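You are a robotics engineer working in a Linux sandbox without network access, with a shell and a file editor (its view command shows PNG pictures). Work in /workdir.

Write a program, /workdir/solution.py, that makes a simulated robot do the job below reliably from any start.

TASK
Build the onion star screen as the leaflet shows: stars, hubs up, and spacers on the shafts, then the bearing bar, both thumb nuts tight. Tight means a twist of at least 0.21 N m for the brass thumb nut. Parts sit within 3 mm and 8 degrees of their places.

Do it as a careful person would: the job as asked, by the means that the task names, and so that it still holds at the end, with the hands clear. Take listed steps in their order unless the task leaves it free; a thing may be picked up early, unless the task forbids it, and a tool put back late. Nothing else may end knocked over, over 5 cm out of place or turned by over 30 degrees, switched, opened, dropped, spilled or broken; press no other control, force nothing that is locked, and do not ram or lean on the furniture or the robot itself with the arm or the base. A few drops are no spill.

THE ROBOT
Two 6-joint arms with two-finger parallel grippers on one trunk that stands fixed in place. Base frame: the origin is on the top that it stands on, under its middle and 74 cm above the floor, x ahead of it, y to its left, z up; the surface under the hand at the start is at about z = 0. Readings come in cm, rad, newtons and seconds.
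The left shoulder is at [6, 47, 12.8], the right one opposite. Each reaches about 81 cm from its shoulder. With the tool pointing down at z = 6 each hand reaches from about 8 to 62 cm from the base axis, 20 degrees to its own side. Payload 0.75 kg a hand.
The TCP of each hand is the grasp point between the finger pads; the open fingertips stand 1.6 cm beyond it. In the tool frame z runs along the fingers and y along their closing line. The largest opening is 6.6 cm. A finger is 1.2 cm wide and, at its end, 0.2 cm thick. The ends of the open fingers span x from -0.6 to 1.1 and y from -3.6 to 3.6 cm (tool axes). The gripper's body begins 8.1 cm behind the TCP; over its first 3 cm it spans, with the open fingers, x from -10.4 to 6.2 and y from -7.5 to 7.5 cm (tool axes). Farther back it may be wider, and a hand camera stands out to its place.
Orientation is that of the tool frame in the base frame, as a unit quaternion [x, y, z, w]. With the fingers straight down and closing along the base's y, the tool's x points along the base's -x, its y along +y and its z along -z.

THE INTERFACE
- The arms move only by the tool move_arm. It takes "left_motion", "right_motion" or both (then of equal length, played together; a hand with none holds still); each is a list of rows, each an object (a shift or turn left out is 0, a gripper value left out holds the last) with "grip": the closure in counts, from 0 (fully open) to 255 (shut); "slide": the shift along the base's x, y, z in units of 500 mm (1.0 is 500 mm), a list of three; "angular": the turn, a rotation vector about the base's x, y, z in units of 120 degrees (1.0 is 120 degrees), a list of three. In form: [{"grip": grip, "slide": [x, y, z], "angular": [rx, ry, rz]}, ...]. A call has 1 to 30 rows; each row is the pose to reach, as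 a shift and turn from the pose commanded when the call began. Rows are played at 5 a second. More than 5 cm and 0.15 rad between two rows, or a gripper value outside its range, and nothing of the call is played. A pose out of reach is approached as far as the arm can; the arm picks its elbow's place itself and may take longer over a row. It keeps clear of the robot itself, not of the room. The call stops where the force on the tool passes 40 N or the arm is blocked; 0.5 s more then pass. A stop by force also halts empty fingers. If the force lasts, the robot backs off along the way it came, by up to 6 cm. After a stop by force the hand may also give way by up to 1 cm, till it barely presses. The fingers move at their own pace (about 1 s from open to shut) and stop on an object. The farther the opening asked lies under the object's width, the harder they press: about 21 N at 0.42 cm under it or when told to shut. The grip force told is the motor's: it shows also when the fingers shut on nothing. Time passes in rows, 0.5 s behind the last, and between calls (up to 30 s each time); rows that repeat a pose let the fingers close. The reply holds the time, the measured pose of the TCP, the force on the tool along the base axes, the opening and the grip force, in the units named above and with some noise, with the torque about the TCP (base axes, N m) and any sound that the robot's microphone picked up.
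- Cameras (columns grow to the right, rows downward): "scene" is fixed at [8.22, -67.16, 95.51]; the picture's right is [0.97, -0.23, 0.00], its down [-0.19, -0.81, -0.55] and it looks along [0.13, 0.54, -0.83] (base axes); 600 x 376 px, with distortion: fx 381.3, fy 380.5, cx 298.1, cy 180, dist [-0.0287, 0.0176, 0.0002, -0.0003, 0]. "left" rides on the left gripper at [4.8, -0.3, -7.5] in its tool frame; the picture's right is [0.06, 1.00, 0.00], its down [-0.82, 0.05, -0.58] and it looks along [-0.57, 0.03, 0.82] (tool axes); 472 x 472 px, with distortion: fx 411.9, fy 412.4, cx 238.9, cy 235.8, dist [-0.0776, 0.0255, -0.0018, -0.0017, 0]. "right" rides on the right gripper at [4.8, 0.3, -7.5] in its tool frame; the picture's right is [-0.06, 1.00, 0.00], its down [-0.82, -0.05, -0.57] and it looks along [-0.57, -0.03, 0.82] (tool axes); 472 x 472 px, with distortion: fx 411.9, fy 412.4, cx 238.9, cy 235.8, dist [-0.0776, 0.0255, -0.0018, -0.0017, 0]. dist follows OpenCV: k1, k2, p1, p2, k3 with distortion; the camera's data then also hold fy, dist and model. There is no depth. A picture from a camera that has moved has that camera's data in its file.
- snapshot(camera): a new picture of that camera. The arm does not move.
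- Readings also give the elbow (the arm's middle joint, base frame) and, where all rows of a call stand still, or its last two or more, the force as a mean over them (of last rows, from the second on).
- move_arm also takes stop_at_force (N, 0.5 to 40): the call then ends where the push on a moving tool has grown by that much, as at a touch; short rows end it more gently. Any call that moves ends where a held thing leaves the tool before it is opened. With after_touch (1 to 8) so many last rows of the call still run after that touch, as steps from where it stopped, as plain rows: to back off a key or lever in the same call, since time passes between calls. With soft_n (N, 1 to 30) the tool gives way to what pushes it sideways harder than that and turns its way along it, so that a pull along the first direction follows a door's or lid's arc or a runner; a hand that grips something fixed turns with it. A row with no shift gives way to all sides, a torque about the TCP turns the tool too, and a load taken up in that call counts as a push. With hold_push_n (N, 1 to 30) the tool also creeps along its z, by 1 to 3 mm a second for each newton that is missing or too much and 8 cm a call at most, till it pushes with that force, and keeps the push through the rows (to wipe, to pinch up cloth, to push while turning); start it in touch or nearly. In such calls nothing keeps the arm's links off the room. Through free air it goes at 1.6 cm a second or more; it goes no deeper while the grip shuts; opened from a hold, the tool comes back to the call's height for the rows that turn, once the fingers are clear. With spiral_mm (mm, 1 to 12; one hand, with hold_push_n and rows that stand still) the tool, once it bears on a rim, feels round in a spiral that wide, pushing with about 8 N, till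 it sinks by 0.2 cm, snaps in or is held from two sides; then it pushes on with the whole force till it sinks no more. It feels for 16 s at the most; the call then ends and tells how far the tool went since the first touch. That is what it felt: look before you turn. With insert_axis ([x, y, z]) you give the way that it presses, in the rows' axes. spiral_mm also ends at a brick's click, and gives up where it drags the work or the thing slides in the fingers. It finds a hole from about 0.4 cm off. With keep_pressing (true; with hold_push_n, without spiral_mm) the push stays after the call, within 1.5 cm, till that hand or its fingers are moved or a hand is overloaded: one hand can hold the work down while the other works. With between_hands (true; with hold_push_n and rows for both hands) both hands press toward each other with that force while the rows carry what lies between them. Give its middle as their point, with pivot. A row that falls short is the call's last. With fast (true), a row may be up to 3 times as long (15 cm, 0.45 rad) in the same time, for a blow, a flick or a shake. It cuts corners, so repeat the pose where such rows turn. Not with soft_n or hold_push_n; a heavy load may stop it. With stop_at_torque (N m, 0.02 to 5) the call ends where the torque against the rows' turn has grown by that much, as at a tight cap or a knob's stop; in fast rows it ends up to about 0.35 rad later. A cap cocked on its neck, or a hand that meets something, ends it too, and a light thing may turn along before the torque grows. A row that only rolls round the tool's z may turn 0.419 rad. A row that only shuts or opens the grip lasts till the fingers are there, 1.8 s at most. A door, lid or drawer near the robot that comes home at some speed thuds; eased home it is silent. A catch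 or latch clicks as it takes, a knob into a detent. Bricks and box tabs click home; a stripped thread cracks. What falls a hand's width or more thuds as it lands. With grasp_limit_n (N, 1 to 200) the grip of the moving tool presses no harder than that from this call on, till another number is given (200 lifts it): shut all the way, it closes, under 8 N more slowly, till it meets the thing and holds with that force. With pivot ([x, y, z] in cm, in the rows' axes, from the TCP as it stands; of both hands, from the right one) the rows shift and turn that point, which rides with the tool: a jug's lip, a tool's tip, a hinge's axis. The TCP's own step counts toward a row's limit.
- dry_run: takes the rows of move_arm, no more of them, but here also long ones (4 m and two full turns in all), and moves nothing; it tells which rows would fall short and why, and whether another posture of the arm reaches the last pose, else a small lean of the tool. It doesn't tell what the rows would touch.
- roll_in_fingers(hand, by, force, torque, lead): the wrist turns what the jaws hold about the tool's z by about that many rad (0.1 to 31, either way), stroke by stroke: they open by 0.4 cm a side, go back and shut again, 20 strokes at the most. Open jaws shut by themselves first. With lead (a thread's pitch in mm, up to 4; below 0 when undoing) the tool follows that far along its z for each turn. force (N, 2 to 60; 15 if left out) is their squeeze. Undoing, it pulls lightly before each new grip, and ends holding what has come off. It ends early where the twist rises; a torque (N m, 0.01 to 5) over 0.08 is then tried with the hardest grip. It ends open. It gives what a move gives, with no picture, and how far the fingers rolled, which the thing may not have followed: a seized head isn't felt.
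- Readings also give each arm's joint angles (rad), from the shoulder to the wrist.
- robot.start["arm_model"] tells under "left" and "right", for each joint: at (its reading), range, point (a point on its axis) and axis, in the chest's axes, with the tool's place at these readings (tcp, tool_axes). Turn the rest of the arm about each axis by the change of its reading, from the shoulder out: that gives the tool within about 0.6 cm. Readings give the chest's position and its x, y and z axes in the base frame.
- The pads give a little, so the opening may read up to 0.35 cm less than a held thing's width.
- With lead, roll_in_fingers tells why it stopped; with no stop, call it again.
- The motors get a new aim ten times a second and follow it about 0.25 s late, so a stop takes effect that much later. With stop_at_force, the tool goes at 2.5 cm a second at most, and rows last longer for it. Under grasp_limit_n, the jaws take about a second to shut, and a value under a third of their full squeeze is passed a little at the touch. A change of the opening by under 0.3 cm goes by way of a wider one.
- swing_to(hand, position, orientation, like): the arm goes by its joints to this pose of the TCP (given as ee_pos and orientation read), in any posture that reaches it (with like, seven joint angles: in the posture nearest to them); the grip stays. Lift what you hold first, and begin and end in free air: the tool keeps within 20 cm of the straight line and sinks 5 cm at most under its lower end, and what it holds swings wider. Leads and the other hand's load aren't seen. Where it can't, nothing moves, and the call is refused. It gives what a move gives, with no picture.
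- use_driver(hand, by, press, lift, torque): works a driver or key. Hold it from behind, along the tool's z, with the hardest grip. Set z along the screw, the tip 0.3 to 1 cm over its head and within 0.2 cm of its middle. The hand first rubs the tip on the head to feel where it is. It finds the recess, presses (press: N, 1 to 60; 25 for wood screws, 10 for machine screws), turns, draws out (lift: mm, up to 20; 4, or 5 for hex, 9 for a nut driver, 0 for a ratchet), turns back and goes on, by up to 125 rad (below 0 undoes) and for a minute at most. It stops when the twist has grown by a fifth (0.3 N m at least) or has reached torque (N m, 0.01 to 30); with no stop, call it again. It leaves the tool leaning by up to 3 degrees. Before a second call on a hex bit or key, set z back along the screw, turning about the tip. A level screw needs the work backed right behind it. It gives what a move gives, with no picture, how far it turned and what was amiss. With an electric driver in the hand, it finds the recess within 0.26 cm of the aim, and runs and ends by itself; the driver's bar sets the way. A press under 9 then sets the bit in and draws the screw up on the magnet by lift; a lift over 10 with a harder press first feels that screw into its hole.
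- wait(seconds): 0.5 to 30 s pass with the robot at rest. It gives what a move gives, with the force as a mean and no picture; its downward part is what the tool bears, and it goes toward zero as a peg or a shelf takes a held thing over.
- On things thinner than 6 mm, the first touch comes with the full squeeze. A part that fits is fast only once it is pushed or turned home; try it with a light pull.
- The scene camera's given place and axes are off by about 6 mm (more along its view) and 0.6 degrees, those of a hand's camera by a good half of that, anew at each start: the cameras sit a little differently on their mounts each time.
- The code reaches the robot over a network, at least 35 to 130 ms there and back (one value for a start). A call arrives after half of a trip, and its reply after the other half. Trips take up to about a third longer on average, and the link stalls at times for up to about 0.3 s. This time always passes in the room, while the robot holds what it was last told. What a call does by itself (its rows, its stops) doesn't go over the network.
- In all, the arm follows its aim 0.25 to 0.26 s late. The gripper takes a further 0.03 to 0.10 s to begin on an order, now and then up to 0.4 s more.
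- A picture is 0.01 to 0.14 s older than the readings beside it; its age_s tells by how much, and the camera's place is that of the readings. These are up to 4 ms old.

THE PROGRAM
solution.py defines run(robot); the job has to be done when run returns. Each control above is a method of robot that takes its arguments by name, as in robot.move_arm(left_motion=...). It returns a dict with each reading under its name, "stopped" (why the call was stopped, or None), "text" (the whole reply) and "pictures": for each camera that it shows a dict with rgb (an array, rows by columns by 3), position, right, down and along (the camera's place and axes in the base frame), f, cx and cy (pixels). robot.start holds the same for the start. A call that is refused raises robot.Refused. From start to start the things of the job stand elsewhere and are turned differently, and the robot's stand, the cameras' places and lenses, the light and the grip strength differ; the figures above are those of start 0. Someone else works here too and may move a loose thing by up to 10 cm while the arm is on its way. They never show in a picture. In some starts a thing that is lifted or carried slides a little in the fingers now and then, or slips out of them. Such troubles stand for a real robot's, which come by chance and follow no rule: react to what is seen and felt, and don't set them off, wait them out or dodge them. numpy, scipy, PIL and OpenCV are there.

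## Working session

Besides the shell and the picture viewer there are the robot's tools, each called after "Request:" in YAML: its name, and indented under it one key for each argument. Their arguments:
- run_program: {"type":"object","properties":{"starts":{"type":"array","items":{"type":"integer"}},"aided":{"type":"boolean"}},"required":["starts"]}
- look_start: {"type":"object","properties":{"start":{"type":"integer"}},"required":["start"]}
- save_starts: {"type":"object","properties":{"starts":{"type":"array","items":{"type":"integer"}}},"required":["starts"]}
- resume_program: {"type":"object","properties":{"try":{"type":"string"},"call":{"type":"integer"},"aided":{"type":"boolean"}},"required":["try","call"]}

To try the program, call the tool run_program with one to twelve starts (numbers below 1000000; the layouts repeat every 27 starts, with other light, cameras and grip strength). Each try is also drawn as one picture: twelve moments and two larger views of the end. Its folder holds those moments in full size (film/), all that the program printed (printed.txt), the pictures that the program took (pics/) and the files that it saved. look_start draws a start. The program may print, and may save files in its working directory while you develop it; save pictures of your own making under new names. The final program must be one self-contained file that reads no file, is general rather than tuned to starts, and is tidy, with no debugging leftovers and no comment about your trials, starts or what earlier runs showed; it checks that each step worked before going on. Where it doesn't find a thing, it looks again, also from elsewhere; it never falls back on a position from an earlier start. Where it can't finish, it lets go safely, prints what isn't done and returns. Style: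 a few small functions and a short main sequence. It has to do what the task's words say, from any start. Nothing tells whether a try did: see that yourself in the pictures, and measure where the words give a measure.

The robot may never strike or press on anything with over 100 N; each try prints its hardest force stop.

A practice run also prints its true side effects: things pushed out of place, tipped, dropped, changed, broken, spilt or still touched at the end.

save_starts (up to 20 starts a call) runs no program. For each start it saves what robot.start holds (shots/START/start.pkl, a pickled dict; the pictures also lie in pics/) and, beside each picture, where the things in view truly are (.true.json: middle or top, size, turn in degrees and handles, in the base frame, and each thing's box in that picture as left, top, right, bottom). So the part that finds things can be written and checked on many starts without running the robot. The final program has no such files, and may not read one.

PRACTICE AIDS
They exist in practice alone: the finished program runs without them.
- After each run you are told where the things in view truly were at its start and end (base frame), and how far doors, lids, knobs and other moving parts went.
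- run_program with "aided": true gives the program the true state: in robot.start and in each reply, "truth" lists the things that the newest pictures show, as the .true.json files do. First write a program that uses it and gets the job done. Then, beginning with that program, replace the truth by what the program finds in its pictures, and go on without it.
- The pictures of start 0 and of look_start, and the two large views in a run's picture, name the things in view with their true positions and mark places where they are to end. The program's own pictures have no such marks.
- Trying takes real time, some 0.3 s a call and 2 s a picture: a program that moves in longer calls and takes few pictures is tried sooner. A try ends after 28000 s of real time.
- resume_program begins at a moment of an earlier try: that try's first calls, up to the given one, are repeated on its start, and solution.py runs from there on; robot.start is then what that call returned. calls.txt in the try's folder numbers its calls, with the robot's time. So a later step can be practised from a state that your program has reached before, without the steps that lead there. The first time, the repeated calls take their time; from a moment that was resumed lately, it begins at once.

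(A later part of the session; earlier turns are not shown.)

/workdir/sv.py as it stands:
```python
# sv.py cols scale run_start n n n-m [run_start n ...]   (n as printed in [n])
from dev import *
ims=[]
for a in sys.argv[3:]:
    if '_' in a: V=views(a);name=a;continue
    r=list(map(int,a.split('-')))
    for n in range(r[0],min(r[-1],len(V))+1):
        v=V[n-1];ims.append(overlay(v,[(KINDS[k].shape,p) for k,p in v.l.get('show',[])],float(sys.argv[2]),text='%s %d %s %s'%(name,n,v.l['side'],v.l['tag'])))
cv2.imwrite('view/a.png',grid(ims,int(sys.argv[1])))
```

```bash
cd /workdir && export OMP_NUM_THREADS=1 && python sv.py 4 0.8 33_52 151-155 160 161 164 && cat src/k_fit.py && grep -n -A25 "CHECK 35" runs/033_start52/log.txt | cut -c1-250; sed -n '595,612p' runs/033_start52/calls.txt | cut -c1-400
```

```text
# ---------------------------------------------------------------- fitting a part

SEATED, TIGHT = 0.15, 0.3  # N m
KNURL_GRIP = 0.7


def height_of(arm, hold):
    return (arm.pose() @ inv(hold))[2, 3]


def lower(arm, pose, hold, heights, enough, wiggle):
    """Lower the held part from height to height, wiggling it where it catches before it is low enough."""
    caught = np.clip(arm.force[2], 1.0, 3.5) + 5
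    for height in heights:
        level = raised(pose, height - pose[2, 3])
        free = arm.move(level @ hold, stride=0.5, stop_at_force=20)
        dbg('sink', height, brief(inv(level) @ arm.pose() @ inv(hold)), arm.force, caught - 5)  # DEBUG
        if free and arm.force[2] > caught and height_of(arm, hold) > enough:
            free = arm.move(*[level @ nudge @ hold for nudge in wiggle for _ in range(2)], level @ hold)
            dbg('WIGGLED', height, brief(inv(level) @ arm.pose() @ inv(hold)), arm.force); arm.look()  # DEBUG
        if not free or arm.force[2] > caught + 2:
            break
    return height_of(arm, hold) < enough


def put_over(bench, arm, seat, hold, heights, enough, wiggle):
    """Bring the held part over its shaft or studs and down, at least to the height that is enough."""
    for _ in range(3):
        pose, hold = bring(bench, arm, seat, hold)
        if lower(arm, pose, hold, heights, enough, wiggle) or not arm.holding:
            return pose, hold
        arm.move(raised(pose @ hold, seat.entry + 1.5), stride=1.0)
    raise Trouble(f"the {seat.kind.name} doesn't go on")


def circling(radius, turn=0.0):
    return [shift(radius * np.cos(k), radius * np.sin(k)) @ turn_z(turn * np.sin(2.3 * k)) for k in range(13)]


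def check_seat(bench, arm, seat):
    """Whether a part's outline and colour show at its place on the frame."""
    def visible(points, eye):
        numbered = np.c_[apply(on_frame, points[:, :3]), np.arange(len(points))]
        return points[unhidden(numbered, apply(on_frame, eye), UPRIGHTS)[:, 3].astype(int)]

    kind, on_frame = seat.kind, inv(bench.frame) @ seat.pose
    ring = kind.solid[norm(kind.solid[:, :2], axis=1) > 0.95]
    top, spread = apply(seat.pose, kind.height * UP), [0.1, 0.1, 0.15, 0.01, 0.01, 0.07]
    for heading in (20, 60, 140):
        view = look_at(bench, arm, top, 28 - seat.pose[2, 3] / 2, -arm.sign * heading * DEG)
        fit = view.fit(lambda eye: visible(kind.outline(eye), eye), seat.pose, spread, (5, 3, 2))
        colour = colour_share(view, kind.name, visible(ring, (inv(fit.pose) @ view.camera)[:3, 3]), fit.pose)
        SHOW(kind, fit.pose)  # DEBUG
        dbg('seated', brief(inv(seat.pose) @ fit.pose), fit.support, colour)  # DEBUG
        if fit.support * colour > 0.3 and abs((fit.pose - seat.pose)[2, 3]) < 0.45:
            return True
    return False


def slide_on(bench, arm, seat, hold):
    """Lower a star or spacer over its shaft as far as the hand can follow it."""
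    twisting = [turn_z(turn * DEG) for turn in (5, 10, 15, 5, -5, -10, -15)]
    entering = [SHAFT_TOP - 0.7, HEX_TOP - 0.4, HEX_TOP - 1.1]
    pose, hold = put_over(bench, arm, seat, hold, entering, HEX_TOP - 0.3, twisting)
    lowest = pose[2, 3] + shortfall(bench.relief(), seat.kind, pose @ hold)
    dbg('fall', lowest - pose[2, 3], 'heading', yaw_of(pose @ hold) / DEG)  # DEBUG
    sliding = np.linspace(entering[-1], lowest, int((HEX_TOP - lowest) / 4) + 2)[1:]
    lower(arm, pose, hold, sliding, lowest + 0.5, circling(0.1))
    let_go(arm, seat.kind.width, STUD_TOP + 0.5 - height_of(arm, hold))


def lay_on(bench, arm, seat, hold):
    """Lower the bar over the studs and the shafts' ends."""
    heights = np.linspace(STUD_TOP - 0.5, POST_TOP - 0.1, 4)
    put_over(bench, arm, seat, hold, heights, SHAFT_TOP - 0.4, circling(0.15, 0.6 * DEG))
    let_go(arm, BAR.width, 3.4)


def roll(arm, angle, step, way=SLACK, **options):
    """Turn the hand clockwise about the fingertips."""
    tips = arm.aim() @ FINGERTIPS
    angles = np.linspace(0, angle, int(abs(angle) / step) + 2)[1:]
    path = [inverse(arm.shoulder, tips @ turn_z(turn) @ inv(FINGERTIPS)) for turn in angles]
    return arm.play(path, way=way, **options)


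def start_on(bench, arm, seat, hold):
    """Set a nut on its stud and give it a first turn."""
    put_over(bench, arm, seat, hold, [STUD_TOP - 0.3, STUD_TOP - 0.6], STUD_TOP - 0.22, circling(0.15))
    arm.move(raised(arm.aim(), -0.1))
    roll(arm, 2.5 - arm.goal[5], 0.14, way=arm.way, stop_at_torque=SEATED)
    dbg('start', height_of(arm, hold), arm.force)  # DEBUG
    let_go(arm, NUT.width, HOVER)


def sight_nut(arm, seat, heights):
    """The pose of the nut on a stud, looked for at some heights above its seat, or None."""
    view = arm.look()
    fits = [fit_part(view, NUT, raised(seat.pose, height), [0.15, 0.15, 0.3, 0.02, 0.02, 0.3]) for height in heights]
    fit = max(fits, key=lambda fit: fit.support)
    SHOW(NUT, fit.pose)  # DEBUG
    dbg('nut', brief(inv(seat.pose) @ fit.pose), fit.support)  # DEBUG
    return fit.pose if fit.support > 0.55 and norm((fit.pose - seat.pose)[:2, 3]) < 0.5 else None


def stroke(arm, seat, height, wrist, angle, torque):
    """Grip the nut anew, with the wrist rolled back, and turn it by up to the angle.
    Gives how high the nut stood above its seat, and whether the twist rose to the torque."""
    arm.grip(NUT.width + 1.6, way=SLACK)
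    roll(arm, wrist - arm.goal[5], 0.4, fast=True)
    pose = sight_nut(arm, seat, [height])
    if pose is None:
        raise Trouble("the thumb nut doesn't show on its stud")
    arm.settle(shift(*pose[:3, 3]) @ hold_of(yaw_of(arm.aim()), 0, KNURL_GRIP), 0.15)
    arm.grip(0, way=SLACK)
    if not holds(arm, NUT.width):
        raise Trouble("the fingers miss the thumb nut")
    free = roll(arm, angle, 0.14 if angle > 1 else 0.06, stop_at_torque=torque)
    return pose[2, 3] - seat.pose[2, 3], not free and holds(arm, NUT.width) and "torque" in (arm.reply["stopped"] or "")


def tighten(arm, seat, height):
    """Run a nut down its stud, then turn it until it has withstood the full torque twice running."""
    for _ in range(16):
        height, resists = stroke(arm, seat, height, -2.0, 4.0, SEATED)
        if resists and height < 0.25 or height < -0.1:
            break
    firm = 0
    for count in range(16):
        wrist = arm.goal[5] - 0.05 if firm else 0.3 * (count % 3) - 0.5
        height, resists = stroke(arm, seat, height, wrist, 0.35, TIGHT)
        firm = firm + 1 if resists else 0
        if firm == 2 and height < 0.25:
            return
    raise Trouble("the thumb nut doesn't get tight")


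def screw_down(bench, arm, seat):
    """Tighten the nut on a stud. False if there is none."""
    hold = hold_of(0, 0, KNURL_GRIP)
    park(bench, but=arm)
    travel(bench, arm, [raised(placing(arm, bench.relief(), seat, hold)[1] @ hold, HOVER + 0.3)])
    pose = sight_nut(arm, seat, (0.0, 0.7, 1.2))
    if pose is not None:
        try:
            tighten(arm, seat, pose[2, 3] - seat.pose[2, 3])
        finally:
            let_go(arm, NUT.width, HOVER + 0.3)
    return pose is not None
355:CHECK 35 thumb nut call 582
356-== thumb nut [11.8 13.8] from [13.9 -3.9  0.6] 0  t 1091.3
357-  [150] inspect [13.81, -4.03, 0.05, -0.1, 0.0, 1.6] moved [-0.05, -0.15, 0.26] 0.87
358-  [150] plan left 0.52 heading -68.38 tilt 0.08 to lean 0.0
359-  [150] settle 1 [[-0.14, 0.07, 0.05]]
360-  [151] pre [0.02, -0.0, -0.09, 0.0, 0.1, 0.1] 0.98
361-  [151] down [-0.16, 0.1, 0.14] [0.9, -1.4, 2.8]
362-  [152] hold [0.02, -0.08, -0.0, 0.0, -0.1, -1.3] sup 0.97 w 2.71 25.0
363-  [153] hold [-0.0, 0.0, 0.0, 0.1, 0.0, -0.0] sup 0.92 w 2.71 24.6
364-  [153] settle 1 [[-0.03, 0.05, 0.11], [-0.03, 0.05, 0.11]]
365-  [154] hold [0.0, 0.0, -0.0, 0.1, 0.0, 0.0] sup 0.91 w 2.71 24.4
366-  [154] sink 14.67 [-0.02, 0.06, 0.2, 0.1, 0.0, -0.0] [8.7, -12.8, 2.7] 3.1
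367-  [154] sink 14.37 [0.03, 0.07, 0.34, -0.3, 0.0, 0.1] [8.2, -10.5, 1.8] 3.1
368-  [154] start 14.98 [1.1, -1.6, 0.4]
369-KEY heard thud 1135.8
370-CHECK 36 thumb nut call 605
371-  [155] nut [0.04, 0.02, -0.15, -0.1, 0.2, 0.1] 0.11
372-  [156] seek left missing ['thumb nut']
373-  [157] seek left missing ['thumb nut']
374-  [158] seek left missing ['thumb nut']
375-  [158] suspect [48.38, 10.82, 1.49] 99.72 0.85
376-  [159] inspect [47.79, 11.95, 0.89, 89.2, -6.7, -90.2] moved [-0.59, 0.33, -0.59] 0.83
377-CHECK 37 thumb nut call 617
378-== thumb nut [11.8 13.8] from [47.8 11.2  0.9] 89 VIA [38.  23.2] t 1200.8
379-  [160] inspect [47.76, 11.94, 0.89, 89.3, -4.9, -90.0] moved [-0.02, -0.02, -0.0] 0.77
380-  [160] plan left 9.28 heading -89.91 tilt 28.98 to lean 30.0
595 1120.6 s snapshot
596 1124.4 s move_arm
597 1124.5 s snapshot
598 1126.2 s move_arm
599 1126.3 s snapshot
600 1127.7 s move_arm
601 1128.7 s move_arm
602 1129.7 s move_arm
603 1134.2 s move_arm
604 1135.8 s move_arm
605 1137.0 s move_arm
606 1144.1 s move_arm
607 1146.8 s move_arm
608 1146.9 s snapshot
609 1151.7 s move_arm
610 1151.8 s snapshot
611 1163.9 s move_arm
612 1165.1 s move_arm
```

View /workdir/view/a.png

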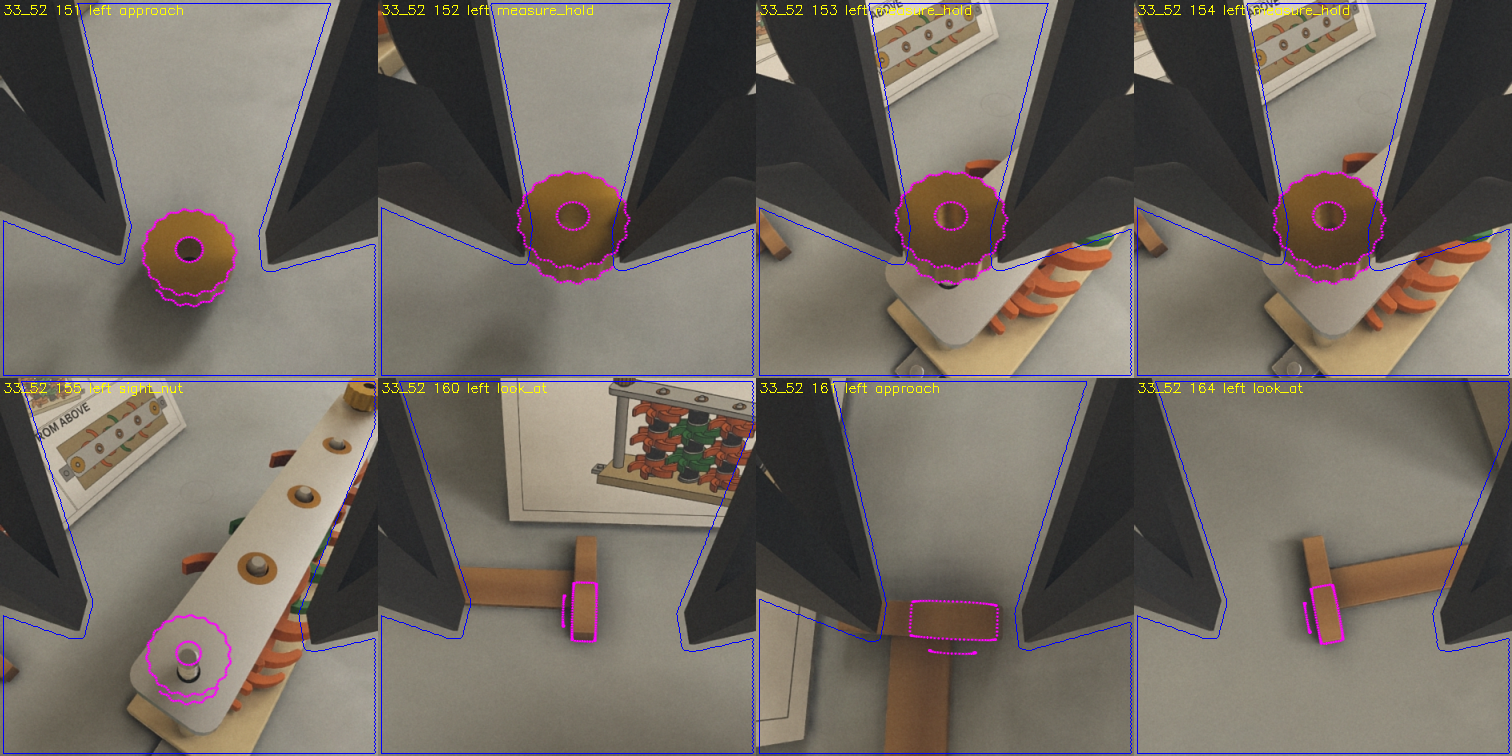

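```bash
cd /workdir && cat src/i_look.py src/e_find.py
```

```text
# ---------------------------------------------------------------- looking around

SURVEY = [((20, 14, 36), (14, 8), 80), ((20, 28, 36), (15, 26), 60), ((29, 30, 38), (33, 28), 40),
          ((36, 18, 34), (48, 8), 40), ((38, 25, 34), (56, 21), 15), ((44, 42, 34), (54, 43), 0),
          ((28, 45, 38), (30, 46), 0)]


def parking(arm):
    return shift(28, 42 * arm.sign, 24) @ pointing(0)


def round_of(arm):
    """The poses from which an arm looks at the frame, then at its half of the table."""
    mirror = np.array([1, arm.sign, 1])
    looks = [(eye[:3], (31, 2, 3), eye[3]) for eye in CALIBRATION_EYES]
    looks += [(eye, (*target, 0), turn) for eye, target, turn in SURVEY]
    return [aiming(mirror * eye, mirror * target, -arm.sign * turn * DEG) for eye, target, turn in looks]


def survey(arms, offset):
    """Calibrate both arms on the frame and find everything on the table."""
    for arm in arms:
        arm.move(parking(arm), opening=WIDE_OPEN)
    shots, overviews = [], []
    for arm in arms:
        for number, pose in enumerate(round_of(arm)):
            arm.rebase()
            arm.move(offset @ pose)
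            (shots if number < len(CALIBRATION_EYES) else overviews).append((arm, arm.look()))
        arm.move(parking(arm))
    frame = calibrate(arms, shots)
    for arm in arms:
        arm.rebase()
    if frame is None:
        raise Trouble("the frame isn't seen well enough")
    views = [arm.view(view.picture, view.reading, view.width) for arm, view in overviews + shots]
    bench = Bench(arms, frame, find_leaflet([view for view in views[:len(overviews)] if 33 < view.camera[0, 3] < 41]))
    for view, kind in itertools.product([view for view in views if view.camera[2, 2] < -0.75], KIT):
        bench.search(view, kind)
    for bar in bench.known(BAR):
        bench.bar_rest = bar.pose
    dbg('leaflet', brief(bench.leaflet), 'found', [sum(p.kind is k for p in bench.loose) for k in KIT], 'fallen', sum(p.fallen for p in bench.loose))  # DEBUG
    return bench


def first_of(options):
    return next(filter(None, options), None)


def travel(bench, arm, goals, body=None):
    """Go to the first of the goals that can be got to. Without a body, the hand goes open and empty."""
    relief, opening, bench.busy = bench.relief(), WIDE_OPEN if body is None else None, arm
    way = first_of(relief.route(arm, goal, hand_body(opening) if opening else body) for goal in goals)
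    if way is None:
        raise Trouble("there is no free way for the arm")
    if not arm.move(*way, opening=opening):
        raise Trouble("the arm was stopped on its way")
    arm.rebase()


def park(bench, but=None):
    for arm in bench.arms:
        if arm is not but and norm((arm.pose() - parking(arm))[:3, 3]) > 5:
            travel(bench, arm, [parking(arm)])


def look_at(bench, arm, target, distance, heading):
    relief = bench.relief()
    park(bench, but=arm)
    travel(bench, arm, (pose for farther in (0, 6, 12)
                        for pose in viewpoints(arm, relief, target, distance + farther, heading)[:5]))
    return arm.look()


def inspect(bench, arm, part, heading):
    """Look at a loose part and its neighbours from close by. Gives the part as it is now."""
    view = look_at(bench, arm, part.middle + part.kind.middle, 24 if part.kind is BAR else 17, heading)
    bench.loose.remove(part)
    for kind in KIT:
        bench.search(view, kind)
    if part.kind in bench.missing():
        bench.search_fallen(view, part.kind, [part.pose] + guesses_at(view, part.kind, part.middle))
    for other in sorted(bench.loose, key=part.distance):
        if other.kind is part.kind and other.distance(part) < 2.0 and other.upright == part.upright:
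            SHOW(part.kind, other.pose)  # DEBUG
            dbg('inspect', brief(other.pose), 'moved', other.middle - part.middle, FAL[-1][0] if other.fallen and FAL else other.support)  # DEBUG
            return other
    arm.parted_at = part.pose
    raise Trouble(f"the {part.kind.name} isn't as it was")


def look_for_missing(bench, arm, goals):
    """Search one view for the missing parts. What seems to be a fallen one is checked from close by."""
    park(bench, but=arm)
    travel(bench, arm, goals)
    view = arm.look()
    for kind in bench.missing():
        bench.search(view, kind)
    dbg('seek', arm.side, 'missing', [k.name for k in bench.missing()])  # DEBUG
    for kind in bench.missing():
        places = bench.suspects(view, kind)[:12 if kind is BAR else 4]
        part = first_of(bench.search_fallen(view, kind, guesses_at(view, kind, place)) for place in places)
        if part:
            SHOW(kind, part.pose); dbg('suspect', part.middle, lean_of(part.pose) / DEG, FAL[-1][0])  # DEBUG
            nearest = min(bench.arms, key=lambda other: norm(other.shoulder - part.middle) - 12 * (other is arm))
            inspect(bench, nearest, part, yaw_of(nearest.pose()))


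def seek(bench):
    """Look for missing parts: first round where the hand last held one, then all over the table."""
    arm = bench.busy
    last = arm.pose() if arm.parted_at is None else arm.parted_at
    looks = [(arm, viewpoints(arm, bench.relief(), last[:3, 3] * [1, 1, 0], 32, yaw_of(last) + turn * DEG)[:5])
             for turn in (0, 80, -80)]
    for other in sorted(bench.arms, key=lambda other: other is not arm):
        looks += [(other, [pose]) for pose in round_of(other)]
    for other, goals in looks:
        if bench.missing():
            with suppress(Trouble):
                look_for_missing(bench, other, goals)


# ---------------------------------------------------------------- finding things by colour and shape

CELL = 0.2


def grid_of(radius):
    ticks = CELL * np.arange(-round(radius / CELL), round(radius / CELL) + 1)
    return np.stack(np.meshgrid(ticks, ticks, [0.0], indexing="ij"), -1)[:, :, 0]


def ramp(value, low, high):
    return np.clip((value - low) / (high - low), 0, 1)


def likeness(colours, name):
    """How much each pixel looks like the named stuff, from 0 to 1."""
    red, green, blue = np.moveaxis(np.log(colours + 0.03), -1, 0)
    warm, yellow = red - green, green - blue
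    if name == "frame":
        return ramp(yellow, 0.08, 0.22) * ramp(abs(warm - 0.12), 0.3, 0.2)
    if name == "orange star":
        return ramp(warm, 0.3, 0.5)
    if name == "green star":
        return ramp(-warm, 0.2, 0.4)
    if name == "spacer":
        return ramp(colours.max(-1), 0.65, 0.48) * ramp(abs(warm) + abs(yellow), 0.45, 0.3)
    if name == "thumb nut":
        return ramp(yellow, 0.15, 0.35) * ramp(abs(warm - 0.2), 0.32, 0.22)
    return ramp(red - blue, 0.3, 0.6)


def colour_share(view, name, points, pose):
    """How much of what is seen at the points looks like the named stuff."""
    pixels = view.project(points[None], pose)
    return (likeness(view.colours(pixels), name) * view.shows(pixels)).mean()


def shadow(solid, ray):
    """A kernel that weighs what a solid hides of a level plane, seen along the ray, against the margin round that."""
    cells = ((solid - solid[:, 2:] * ray / ray[2])[:, :2] / CELL).round().astype(int)
    size = abs(cells).max() + 7
    free = np.ones((2 * size + 1, 2 * size + 1), np.uint8)
    free[tuple(cells.T + size)] = 0
    gap = cv2.distanceTransform(free, cv2.DIST_L2, 3)
    inside, margin = gap == 0, (gap > 1) & (gap < 7)
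    return (inside / inside.sum() - margin / margin.sum()).astype(np.float32) / 2


def spots(view, name, solid, around, radius, yaws):
    """Poses round a place, best first, at which a solid of the named stuff seems to be; each with its score."""
    grid = grid_of(radius + abs(solid).max() + 1)
    pixels = view.project(grid + around)
    evidence = ((2 * likeness(view.colours(pixels), name) - 1) * view.shows(pixels)).astype(np.float32)
    kernels = [shadow(apply(turn_z(yaw), solid), around - view.camera[:3, 3]) for yaw in yaws]
    scores = [cv2.filter2D(evidence, -1, kernel, borderType=cv2.BORDER_CONSTANT) for kernel in kernels]
    best, turn = np.max(scores, 0) * (abs(grid).max(-1) < radius), np.argmax(scores, 0)
    peaks = zip(*np.nonzero((best == ndimage.maximum_filter(best, 21)) & (best > 0.2)))
    return [(best[at], shift(*around + grid[at]) @ turn_z(yaws[turn[at]]))
            for at in sorted(peaks, key=lambda at: -best[at])]


@dataclass(eq=False)
class Kind:
    """A sort of part. Its solid is what shows its colour, its bulk the room that it needs. It looks the same
    after a turn by its period, and the fingertips hold it across its width at one of its grip heights."""
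    name: str
    outline: object
    shape: object
    solid: np.ndarray
    bulk: np.ndarray
    period: float = 60 * DEG
    height: float = HUB_HEIGHT
    width: float = 3.0
    grip_heights: tuple = (1.5,)

    @property
    def middle(self):
        return self.height / 2 * UP

    @property
    def overturned(self):
        return shift(z=self.height) @ turn_y(np.pi)


STAR_BULK = np.vstack([drum(4.1, 0, 1.15, 0.4), drum(1.5, 0, HUB_HEIGHT, 0.4)])
BUSHES = np.vstack([drum(0.85, BAR_HEIGHT, BAR_HEIGHT, 0.1, 0.5) + [0, y, 0] for y in SHAFTS])
ORANGE_STAR = Kind("orange star", *with_holes(partial(star_outline, ORANGE), BORE), star_solid(), STAR_BULK)
GREEN_STAR = Kind("green star", *with_holes(partial(star_outline, GREEN), BORE), star_solid(), STAR_BULK)
SPACER = Kind("spacer", *with_holes(spacer_outline, BORE), drum(1.4, 0.1, 2.1, 0.15), drum(1.5, 0, HUB_HEIGHT, 0.4),
              grip_heights=(0.8, 1.5))
NUT = Kind("thumb nut", nut_outline, nut_shape, np.vstack([drum(0.7, 0.1, 0.4, 0.15), drum(1.35, 0.6, 1.5, 0.15)]),
           drum(1.5, 0, NUT_HEIGHT, 0.4), 20 * DEG, NUT_HEIGHT, grip_heights=(0.4, 0.9))
BAR = Kind("bearing bar", *with_holes(bar_outline, BAR_HOLES), BUSHES,
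           block((-2, 2), (-13.5, 13.5), (0, BAR_HEIGHT), 0.5), 180 * DEG, BAR_HEIGHT, 4.0, (-0.2, 0.15))
STARS, ROUND = (ORANGE_STAR, GREEN_STAR), (SPACER, NUT)
KIT = {ORANGE_STAR: 6, GREEN_STAR: 2, SPACER: 7, NUT: 2, BAR: 1}


@dataclass(eq=False)
class Part:
    """A fallen part is one that doesn't stand upright on the table."""
    kind: Kind
    pose: np.ndarray
    support: float = 1.0
    fallen: bool = False

    @property
    def middle(self):
        return apply(self.pose, self.kind.middle)

    @property
    def upright(self):
        return lean_of(self.pose) < 40 * DEG

    @property
    def resting(self):
        """The pose, raised as far as the part seems to be sunk into the table."""
        return raised(self.pose, max(0.0, -apply(self.pose, self.kind.bulk)[:, 2].min()))

    def distance(self, other):
        return norm(self.middle - other.middle)


def fit_part(view, kind, guess, spread, span=1.3):
    """Fit the outline first, then the whole shape. A round outline leaves the turn open, so several are tried."""
    turns = kind.period * np.array([0, 0.25, -0.25, 0.5] if kind in ROUND else [0])
    scale = view.picture["f"] / norm((view.camera - guess)[:3, 3])
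    reaches = [max(2, round(scale * min(span, step))) for step in (1.3, 0.7, 0.35, 0.2, 0.1, 0.05)]
    rough = view.fit(kind.outline, guess, spread[:5] + [0.002] if kind in ROUND else spread, reaches[:4]).pose
    fits = [view.fit(kind.shape, rough @ turn_z(turn), spread, reaches[3:]) for turn in turns]
    return max(fits, key=lambda fit: fit.support)


def patches(view, kind, level):
    """The scores and poses of what looks like a part of the kind with its middle at that level."""
    height, slope = view.camera[2, 3] - level, -view.camera[2, 2]
    if height < 6 or slope < 0.3:
        return []
    yaws = [0.0] if kind in ROUND else np.arange(0, kind.period - 0.01, 5 * DEG)
    centre = apply(view.camera, height / slope * UP)
    return spots(view, kind.name, kind.solid - kind.middle, centre, 0.75 * height + 3, yaws)


def find_standing(view, kind):
    """The parts of a kind that stand on the table. A nut looks much the same when it is upside down,
    and the bar when it is shifted by one bush."""
    parts, spread = [], [1, 1, 0.6, 0.1, 0.004, 0.3] if kind is BAR else [1, 1, 0.2, 0.004, 0.004, 0.3]
    for score, spot in patches(view, kind, kind.middle[2] + REST_HEIGHT * (kind is BAR)):
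        if score > 0.4:
            guess = spot @ shift(*-kind.middle)
            fit = upright = fit_part(view, kind, guess, spread)
            if kind is NUT:
                overturned = fit_part(view, kind, guess @ kind.overturned, spread)
                fit = overturned if overturned.support > upright.support + 0.03 else upright
            DET.append((kind.name, score, upright.support, fit.pose, overturned.support if kind is NUT else 0))  # DEBUG
            if fit.support > 0.65:
                parts.append(Part(kind, fit.pose, fit.support * score, fallen=fit is not upright))
    return sorted(parts, key=lambda part: -part.support)[:KIT[kind]]
DET = []  # DEBUG


def guesses_at(view, kind, place):
    """The likeliest poses for a part that lies any way up with its middle near a place."""
    leans = {BAR: [0], SPACER: range(0, 91, 30)}.get(kind, range(0, 181, 30))
    spins = [0] if kind in ROUND else (0, 5, 10) if kind is BAR else (0, 15, 30, 45)
    guesses = []
    for lean, spin, yaw in itertools.product(leans, spins, range(0, 360, 30)):
        turn = turn_y(lean * DEG) @ turn_z(spin * DEG) @ shift(*-kind.middle)
        if lean % 180 or yaw * DEG < kind.period - 0.01:
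            found = spots(view, kind.name, apply(turn, kind.solid), place, 2.5, [yaw * DEG, (yaw + 15) * DEG])
            guesses += [(score, spot @ turn) for score, spot in found]
    return [pose for _, pose in sorted(guesses, key=lambda guess: -guess[0])[:36 if kind in ROUND else 12]]


def find_fallen(view, kind, guesses):
    """The part that fits best from any of the guesses, or None. From afar, edges fit more easily by chance."""
    fits = [fit_part(view, kind, guess, [0.7] * 3 + [0.3] * 3, span) for guess in guesses for span in (1.3, 0.2)]
    fits = [fit for fit in fits if colour_share(view, kind.name, kind.solid, fit.pose) > 0.67]
    fit = max(fits, key=lambda fit: fit.support, default=None)
    if fit: FAL.append((fit.support, view.shows(view.project(kind.solid, fit.pose)).mean(), fit.pose))  # DEBUG
    if (fit is None or fit.support < 0.48 + 0.007 * norm((view.camera - fit.pose)[:3, 3])
            or view.shows(view.project(kind.solid, fit.pose)).mean() < 0.9):
        return None
    return Part(kind, fit.pose @ kind.overturned if kind is SPACER and fit.pose[2, 2] < 0 else fit.pose, 0.0, True)
FAL = []  # DEBUG


def find_leaflet(views):
    """The pose at which the leaflet's white margin is brightest against what lies beside it."""
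    edge = np.vstack([straight(a, b, 16) for a, b in zip(LEAFLET[:3], LEAFLET[1:4])])
    inward = 0.45 * np.cross([-0.866, 0, 0.5], edge[:, 3:6])
    places = np.array(list(itertools.product(np.arange(44, 64, 0.4), np.arange(-14, 14, 0.4), [0])))
    yaws = np.arange(-3, 4) * DEG
    scores = np.zeros((len(yaws), len(places)))
    for (row, yaw), view in itertools.product(enumerate(yaws), views):
        inner, outer = (view.project(places[:, None] + apply(turn_z(yaw), edge[:, :3] + k * inward)) for k in (1, -1))
        rise = (view.colours(inner) - view.colours(outer)).mean(-1)
        scores[row] += (rise.clip(-0.1, 0.25) * view.shows(inner) * view.shows(outer)).sum(1)
    row, place = np.unravel_index(scores.argmax(), scores.shape)
    return shift(*places[place]) @ turn_z(yaws[row])
```

```bash
cd /workdir && cat src/g_world.py src/d_arm.py
```

```text
# ---------------------------------------------------------------- what stands where

MAP_CORNER = np.array([-20.0, -70.0, 0.0])
MAP = MAP_CORNER + CELL * np.stack(np.mgrid[:500, :700, :1], -1)[:, :, 0]
WALL_X, WALL_Y = 74.0, 58.5
MARGINS = (2.0, 1.0, 0.4)


class Bench:
    """The frame, the leaflet, the loose parts and the parts that are already fitted."""

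    def __init__(self, arms, frame, leaflet):
        self.arms, self.frame, self.leaflet = arms, frame, leaflet
        self.loose, self.fitted, self.bar_rest, self.busy = [], [], None, arms[0]
        self.fixed = np.where((MAP[..., 0] > WALL_X) | (abs(MAP[..., 1]) > WALL_Y), 99.0, 0.0)
        x, y, _ = np.moveaxis(apply(inv(leaflet), MAP), -1, 0)
        self.fixed += (x > 0) * (abs(y) < LEAFLET[0, 1]) * (0.4 + x * LEAFLET[0, 2] / LEAFLET[0, 0])
        raise_disc(self.fixed, np.eye(4), 5.0, 99)
        for arm in arms:
            raise_disc(self.fixed, shift(*arm.shoulder[:2]), 11.3, 8.2)
            raise_disc(self.fixed, shift(*arm.shoulder[:2]), 6.5, 17.0)
        raise_box(self.fixed, frame, BASE_CORNERS[1], 1.35)
        raise_box(self.fixed, frame, (1.3, 16.0), 0.8)
        for y in SHAFTS + POSTS:
            raise_disc(self.fixed, frame @ shift(y=y), 0.8, POST_TOP)
            raise_disc(self.fixed, frame @ shift(y=y), 0.5, SHAFT_TOP if y in SHAFTS else STUD_TOP)

    def relief(self, without=None):
        heights = self.fixed.copy()
        for y in () if self.bar_rest is None else (-8.5, 8.5):
            raise_box(heights, self.bar_rest @ shift(y=y), (3.3, 0.7), 0.0)
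        for part in self.loose + self.fitted:
            if part is not without:
                points = apply(part.resting, part.kind.bulk)
                np.maximum.at(heights, cells_of(points), points[:, 2])
        return Relief(heights)

    def known(self, kind):
        return [part for part in self.loose + self.fitted if part.kind is kind]

    def missing(self):
        return [kind for kind in KIT if len(self.known(kind)) < KIT[kind]]

    def forget_around(self, kind):
        """Have the loose parts of a kind and their neighbours looked for anew."""
        needed = [part for part in self.loose if part.kind is kind]
        self.loose = [other for other in self.loose if all(other.distance(part) > 15 for part in needed)]
        for part in needed:
            self.busy.parted_at = part.pose

    def on_base(self, place):
        return (abs(apply(inv(self.frame), place)[:2]) < BASE_CORNERS[1]).all()

    def search(self, view, kind):
        """Take in the parts that stand on the table. Where there is one too many, it has been moved there."""
        seen = find_standing(view.without(LEAFLET, self.leaflet), kind)
        seen = [part for part in seen if not self.on_base(part.middle)]
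        for part in seen:
            others = [other for other in self.loose if other.kind is kind and other.distance(part) < 12]
            former = [other for other in others if other.distance(part) < (1.8 if other.fallen else 2.5)]
            if not former and kind not in self.missing():
                former = [other for other in others if min(map(other.distance, seen)) > 2.5]
            if (former or kind in self.missing()) and all(part.support > 0.8 * other.support for other in former):
                self.loose = [other for other in self.loose if other not in former] + [part]

    def suspects(self, view, kind):
        """The places on the table, on other parts or on the frame that show a kind's colour where none is known."""
        relief, eye, places = self.relief(), view.camera[:3, 3], []
        found = [patch for level in (1.3, 4, 7, 10, 13.3) for patch in patches(view, kind, level)]
        for _, spot in sorted(found, key=lambda patch: -patch[0]):
            place, depth = spot[:3, 3], relief.overlap([(0, 0, 0)], spot, MARGINS[0])
            ray = (place - eye) / norm(place - eye)
            new = all(norm(np.cross(ray, other.middle - eye)) > 1.2 for other in self.known(kind))
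            if new and -3 < depth < (15 if self.on_base(place) else 6):
                places.append(place)
        return places

    def search_fallen(self, view, kind, guesses):
        """Take in and give the part that lies near one of the guesses, if it rests on something and is a new one."""
        part = find_fallen(view, kind, guesses)
        if (part is None or (part.resting - part.pose)[2, 3] > 1.2
                or self.relief().overlap(kind.bulk, part.pose, MARGINS[1]) < -1.2
                or any(other.distance(part) < 1.8 for other in self.known(kind))):
            return None
        self.loose.append(part)
        return part


def cells_of(points):
    return tuple(((points - MAP_CORNER)[:, :2] / CELL).round().astype(int).clip(0, np.array(MAP.shape[:2]) - 1).T)


def near(pose, radius):
    low, high = (((pose[:2, 3] + k * radius - MAP_CORNER[:2]) / CELL).clip(0).astype(int) for k in (-1, 1))
    return np.s_[low[0]:high[0] + 2, low[1]:high[1] + 2]


def raise_disc(heights, pose, radius, top):
    area = near(pose, radius)
    inside = norm((MAP[area] - pose[:3, 3])[..., :2], axis=-1) < radius
    heights[area] = np.maximum(heights[area], inside * (pose[2, 3] + top))


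def raise_box(heights, pose, half, top):
    area = near(pose, norm(half))
    inside = (abs(apply(turn_z(-yaw_of(pose)), MAP[area] - pose[:3, 3])[..., :2]) < half).all(-1)
    heights[area] = np.maximum(heights[area], inside * (pose[2, 3] + top))


class Relief:
    """The height of the obstacles over the table, with each of them widened by each of the margins."""

    def __init__(self, heights):
        self.widened = {margin: cv2.dilate(heights.astype(np.float32),
                                           (norm(grid_of(margin), axis=-1) < margin + 0.01).astype(np.uint8))
                        for margin in MARGINS}

    def overlap(self, body, pose, margin):
        """How far a body must be raised from the pose to be free; below 0, how far it can sink."""
        points = apply(pose, body)
        return (self.widened[margin][cells_of(points)] - points[:, 2]).max()

    def route(self, arm, pose, body):
        """Poses that lead the arm to the pose, over whatever stands in the way."""
        start, end = arm.goal, inverse(arm.shoulder, pose)
        sweep = norm(apply(pose, body) - apply(arm.pose(), body), axis=1).max() + 8 * abs(end - start)[5]
        legs = int(sweep / 4) + 2
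        share = np.linspace(0, 1, 6 * legs + 1)[:, None]
        for margin, tuck in itertools.product(MARGINS, (0, 0.25, 0.5, -0.3)):
            joints = start + share * (end - start) + tuck * np.sin(np.pi * share) * [0, -0.7, 1, 0, -0.5, 0]
            poses = [forward(arm.shoulder, q) for q in joints]
            lifts = [max(0.0, self.overlap(body, between, margin) + 0.6 * margin) for between in poses]
            lifts = ndimage.maximum_filter1d(lifts, 13)[::6]
            lifts = np.minimum(np.maximum.accumulate(lifts), np.maximum.accumulate(lifts[::-1])[::-1])
            way = [raised(between, lift) for between, lift in zip(poses[::6], lifts)]
            if lifts.max() < 20 and min(map(arm.leeway, way)) > min(0.0, arm.leeway(poses[0])) - 0.04:
                return way + way[-1:] + [pose]
        return None


# ---------------------------------------------------------------- one arm

WIDE_OPEN = 6.6
ELBOW_ROOM = 51.0
SLACK = np.zeros(6)


class Trouble(Exception):
    """A step didn't work."""


def camera_pose(picture):
    axes = Rotation.from_matrix(np.c_[picture["right"], picture["down"], picture["along"]])
    return from_twist(np.r_[picture["position"], axes.as_rotvec()])


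class Arm:
    """Moves an arm in true poses. Its errors are six joint offsets, six joint gains and the camera mount's twist."""

    def __init__(self, robot, side):
        self.robot, self.side = robot, side
        self.shoulder = np.add(robot.start["arm_model"][side]["point"][1], robot.start["chest position"]).round(1)
        self.sign = np.sign(self.shoulder[1])
        self.posture = np.array([-self.sign, 0.6, 1.0, 0.0, 1.4, 0.0])
        self.errors = np.zeros(18)
        self.white = np.full(3, 150.0)
        self.way, self.holding, self.parted_at = SLACK, False, None
        self.note(robot.start)
        self.given_mount = inv(self.reading) @ camera_pose(robot.start["pictures"][side])
        self.goal, self.asked = self.joints(), self.reading[:3, :3]
        self.shunned = []

    def note(self, reply):
        turn = Rotation.from_quat(reply[self.side + "_orientation"])
        self.reading = from_twist(np.r_[reply[self.side + "_ee_pos"], turn.as_rotvec()])
        self.width = reply[self.side + "_width"]
        self.force = np.array(reply[self.side + "_contact_force"])
        self.parted_at = self.reading if self.holding else self.parted_at
        self.holding = self.width > 0.25 and reply[self.side + "_grasp_force"] > 5
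        self.reply = reply
        for k in reply:  # DEBUG
            if not k.startswith(('left', 'right', 'chest', 'pictures', 'text', 'time', 'stopped', 'arm_model', 'truth', 'stops so', 'taken')): print('KEY', k, reply[k], reply['time'])  # DEBUG
        return reply

    def offsets(self, q):
        return self.errors[:6] + self.errors[6:12] * (q - self.posture)

    def joints(self, reading=None):
        q = inverse(self.shoulder, self.reading if reading is None else reading)
        return q + self.offsets(q)

    def pose(self, reading=None):
        return forward(self.shoulder, self.joints(reading))

    def aim(self):
        return forward(self.shoulder, self.goal)

    def mount(self):
        return self.given_mount @ from_twist(self.errors[12:])

    def rebase(self, share=1.0):
        """Count further moves from where the arm has got to."""
        self.goal = self.goal + share * (self.joints() - self.goal)

    def command(self):
        """The pose to ask for: each joint leads its goal by as much as friction will hold it back."""
        return forward(self.shoulder, self.goal - self.offsets(self.goal) + FRICTION_LAG * self.way)

    def play(self, path, opening=None, way=None, **options):
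        """Run through a list of joint angles. False if the arm was stopped or fell short."""
        for first in range(0, len(path), 30):
            rows, start, before = [], self.command(), (self.goal, self.way)
            skew = self.asked @ start[:3, :3].T
            for q in path[first:first + 30]:
                self.way = np.clip(self.way + (q - self.goal) / 0.0005, -1, 1) if way is None else way
                self.goal = q
                pose = self.command()
                rows.append({"slide": list((pose - start)[:3, 3] / 50),
                             "angular": list(skew @ to_twist(pose @ inv(start))[3:] / (120 * DEG))})
                if opening is not None:
                    rows[-1]["grip"] = round(255 * (1 - opening / WIDE_OPEN))
            try:
                self.note(self.robot.move_arm(**{self.side + "_motion": rows}, **options))
            except self.robot.Refused as refusal:
                self.goal, self.way = before
                raise Trouble(f"a move was refused ({refusal})") from refusal
            self.asked = skew @ pose[:3, :3]
            MOVES.append(dict(side=self.side, start=start, end=pose, goal=self.goal, way=self.way, joints=self.joints(), rows=len(rows), pic=len(LOG), tag=[sys._getframe(k).f_code.co_name for k in (1, 2, 3)], reply={k.replace(self.side + '_', ''): v for k, v in self.reply.items() if k.startswith((self.side, 'time', 'stopped'))}))  # DEBUG
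            if self.reply["stopped"] or "out of reach" in self.reply["text"]:
                print('STOP', self.side, (self.reply['stopped'] or self.reply['text'].split('out of reach')[1][:200]).split(';')[0][11:], self.reply['time'], self.pose()[:3, 3].round(2), self.force)  # DEBUG
                self.way, self.asked = SLACK, self.reading[:3, :3]
                self.rebase()
                return False
        return True

    def leeway(self, pose):
        """How far the joints are from their limits at a pose; below 0 where it is out of reach."""
        q = inverse(self.shoulder, pose)
        read = q - self.offsets(q)
        elbow_y = self.shoulder[1] + UPPER_ARM * np.sin(q[1] + CRANK) * np.sin(q[0])
        return min(*(read - JOINT_LOW), *(JOINT_HIGH - read), (ELBOW_ROOM - elbow_y) / 20)

    def line(self, poses, stride):
        """Joint angles along straight lines through the poses, in rows that are a stride apart at most."""
        path, ahead = [self.goal], [inverse(self.shoulder, pose) for pose in poses]
        while ahead:
            here, there = forward(self.shoulder, path[-1]), forward(self.shoulder, ahead[0])
            step = to_twist(inv(here) @ there)
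            rows = max(norm(step[:3]) / stride, norm(step[3:]) / 0.08)
            count = np.ceil(rows)
            if rows < 1.15:
                path.append(ahead.pop(0))
            else:
                between = forward(self.shoulder, path[-1] + (ahead[0] - path[-1]) / count)
                between[:3, 3] = (here + (there - here) / count)[:3, 3]
                ahead.insert(0, inverse(self.shoulder, between))
            if len(path) + len(ahead) > 400:
                raise Trouble("the way is out of reach")
        return path[1:] + path[-1:]

    def move(self, *poses, stride=2.6, **options):
        return self.play(self.line(poses, stride), **options)

    def grip(self, opening, **options):
        self.play([self.goal] * 4, opening, **options)

    def settle(self, pose, tolerance, points=((0, 0, 1.6),)):
        """Come down on a pose in free air, again and again, until the points of the tool are where they should be."""
        for attempt in range(10):
            self.move(raised(pose, 0.6), raised(pose, 0.6), raised(pose, 0.3), pose, stride=1.5)
            miss = apply(self.pose(), points) - apply(pose, points)
            if norm(miss * [1, 1, 0.35], axis=1).max() < tolerance:
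                break
            self.rebase(0.35 if attempt else 0.7)
        dbg('settle', attempt + 1, miss)  # DEBUG

    def view(self, picture, reading, width):
        reading = reading.copy()
        reading[:3, :3] = (camera_pose(picture) @ inv(self.given_mount))[:3, :3]
        view = View(picture, self.pose(reading) @ self.mount(), self.white)
        view.reading, view.width = reading, width
        for side in (1, -1):
            view = view.without((FINGER + [0, width / 2, 0]) * [1, side, 1], self.pose(reading))
        return view

    def look(self):
        picture = self.robot.snapshot(camera=self.side)["pictures"][self.side]
        LOG.append(dict(side=self.side, picture=picture, reading=self.reading, width=self.width, errors=self.errors.copy(), white=self.white, given=self.given_mount, tag=sys._getframe(1).f_code.co_name, truth=TRUTH[0]))  # DEBUG
        return self.view(picture, self.reading, self.width)
import sys, pickle  # DEBUG
LOG, NOTE, MOVES = [], [''], []  # DEBUG
def dbg(*a):  # DEBUG
    print('  [%d]' % len(LOG), *[np.round(x, 2).tolist() if isinstance(x, (np.ndarray, float, np.floating)) else x for x in a])  # DEBUG
def brief(p):  # DEBUG
    t = to_twist(p @ turn_z(-yaw_of(p))); return np.r_[t[:3], (t[3:5] / DEG).round(1), round(yaw_of(p) / DEG, 1)]  # DEBUG
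```

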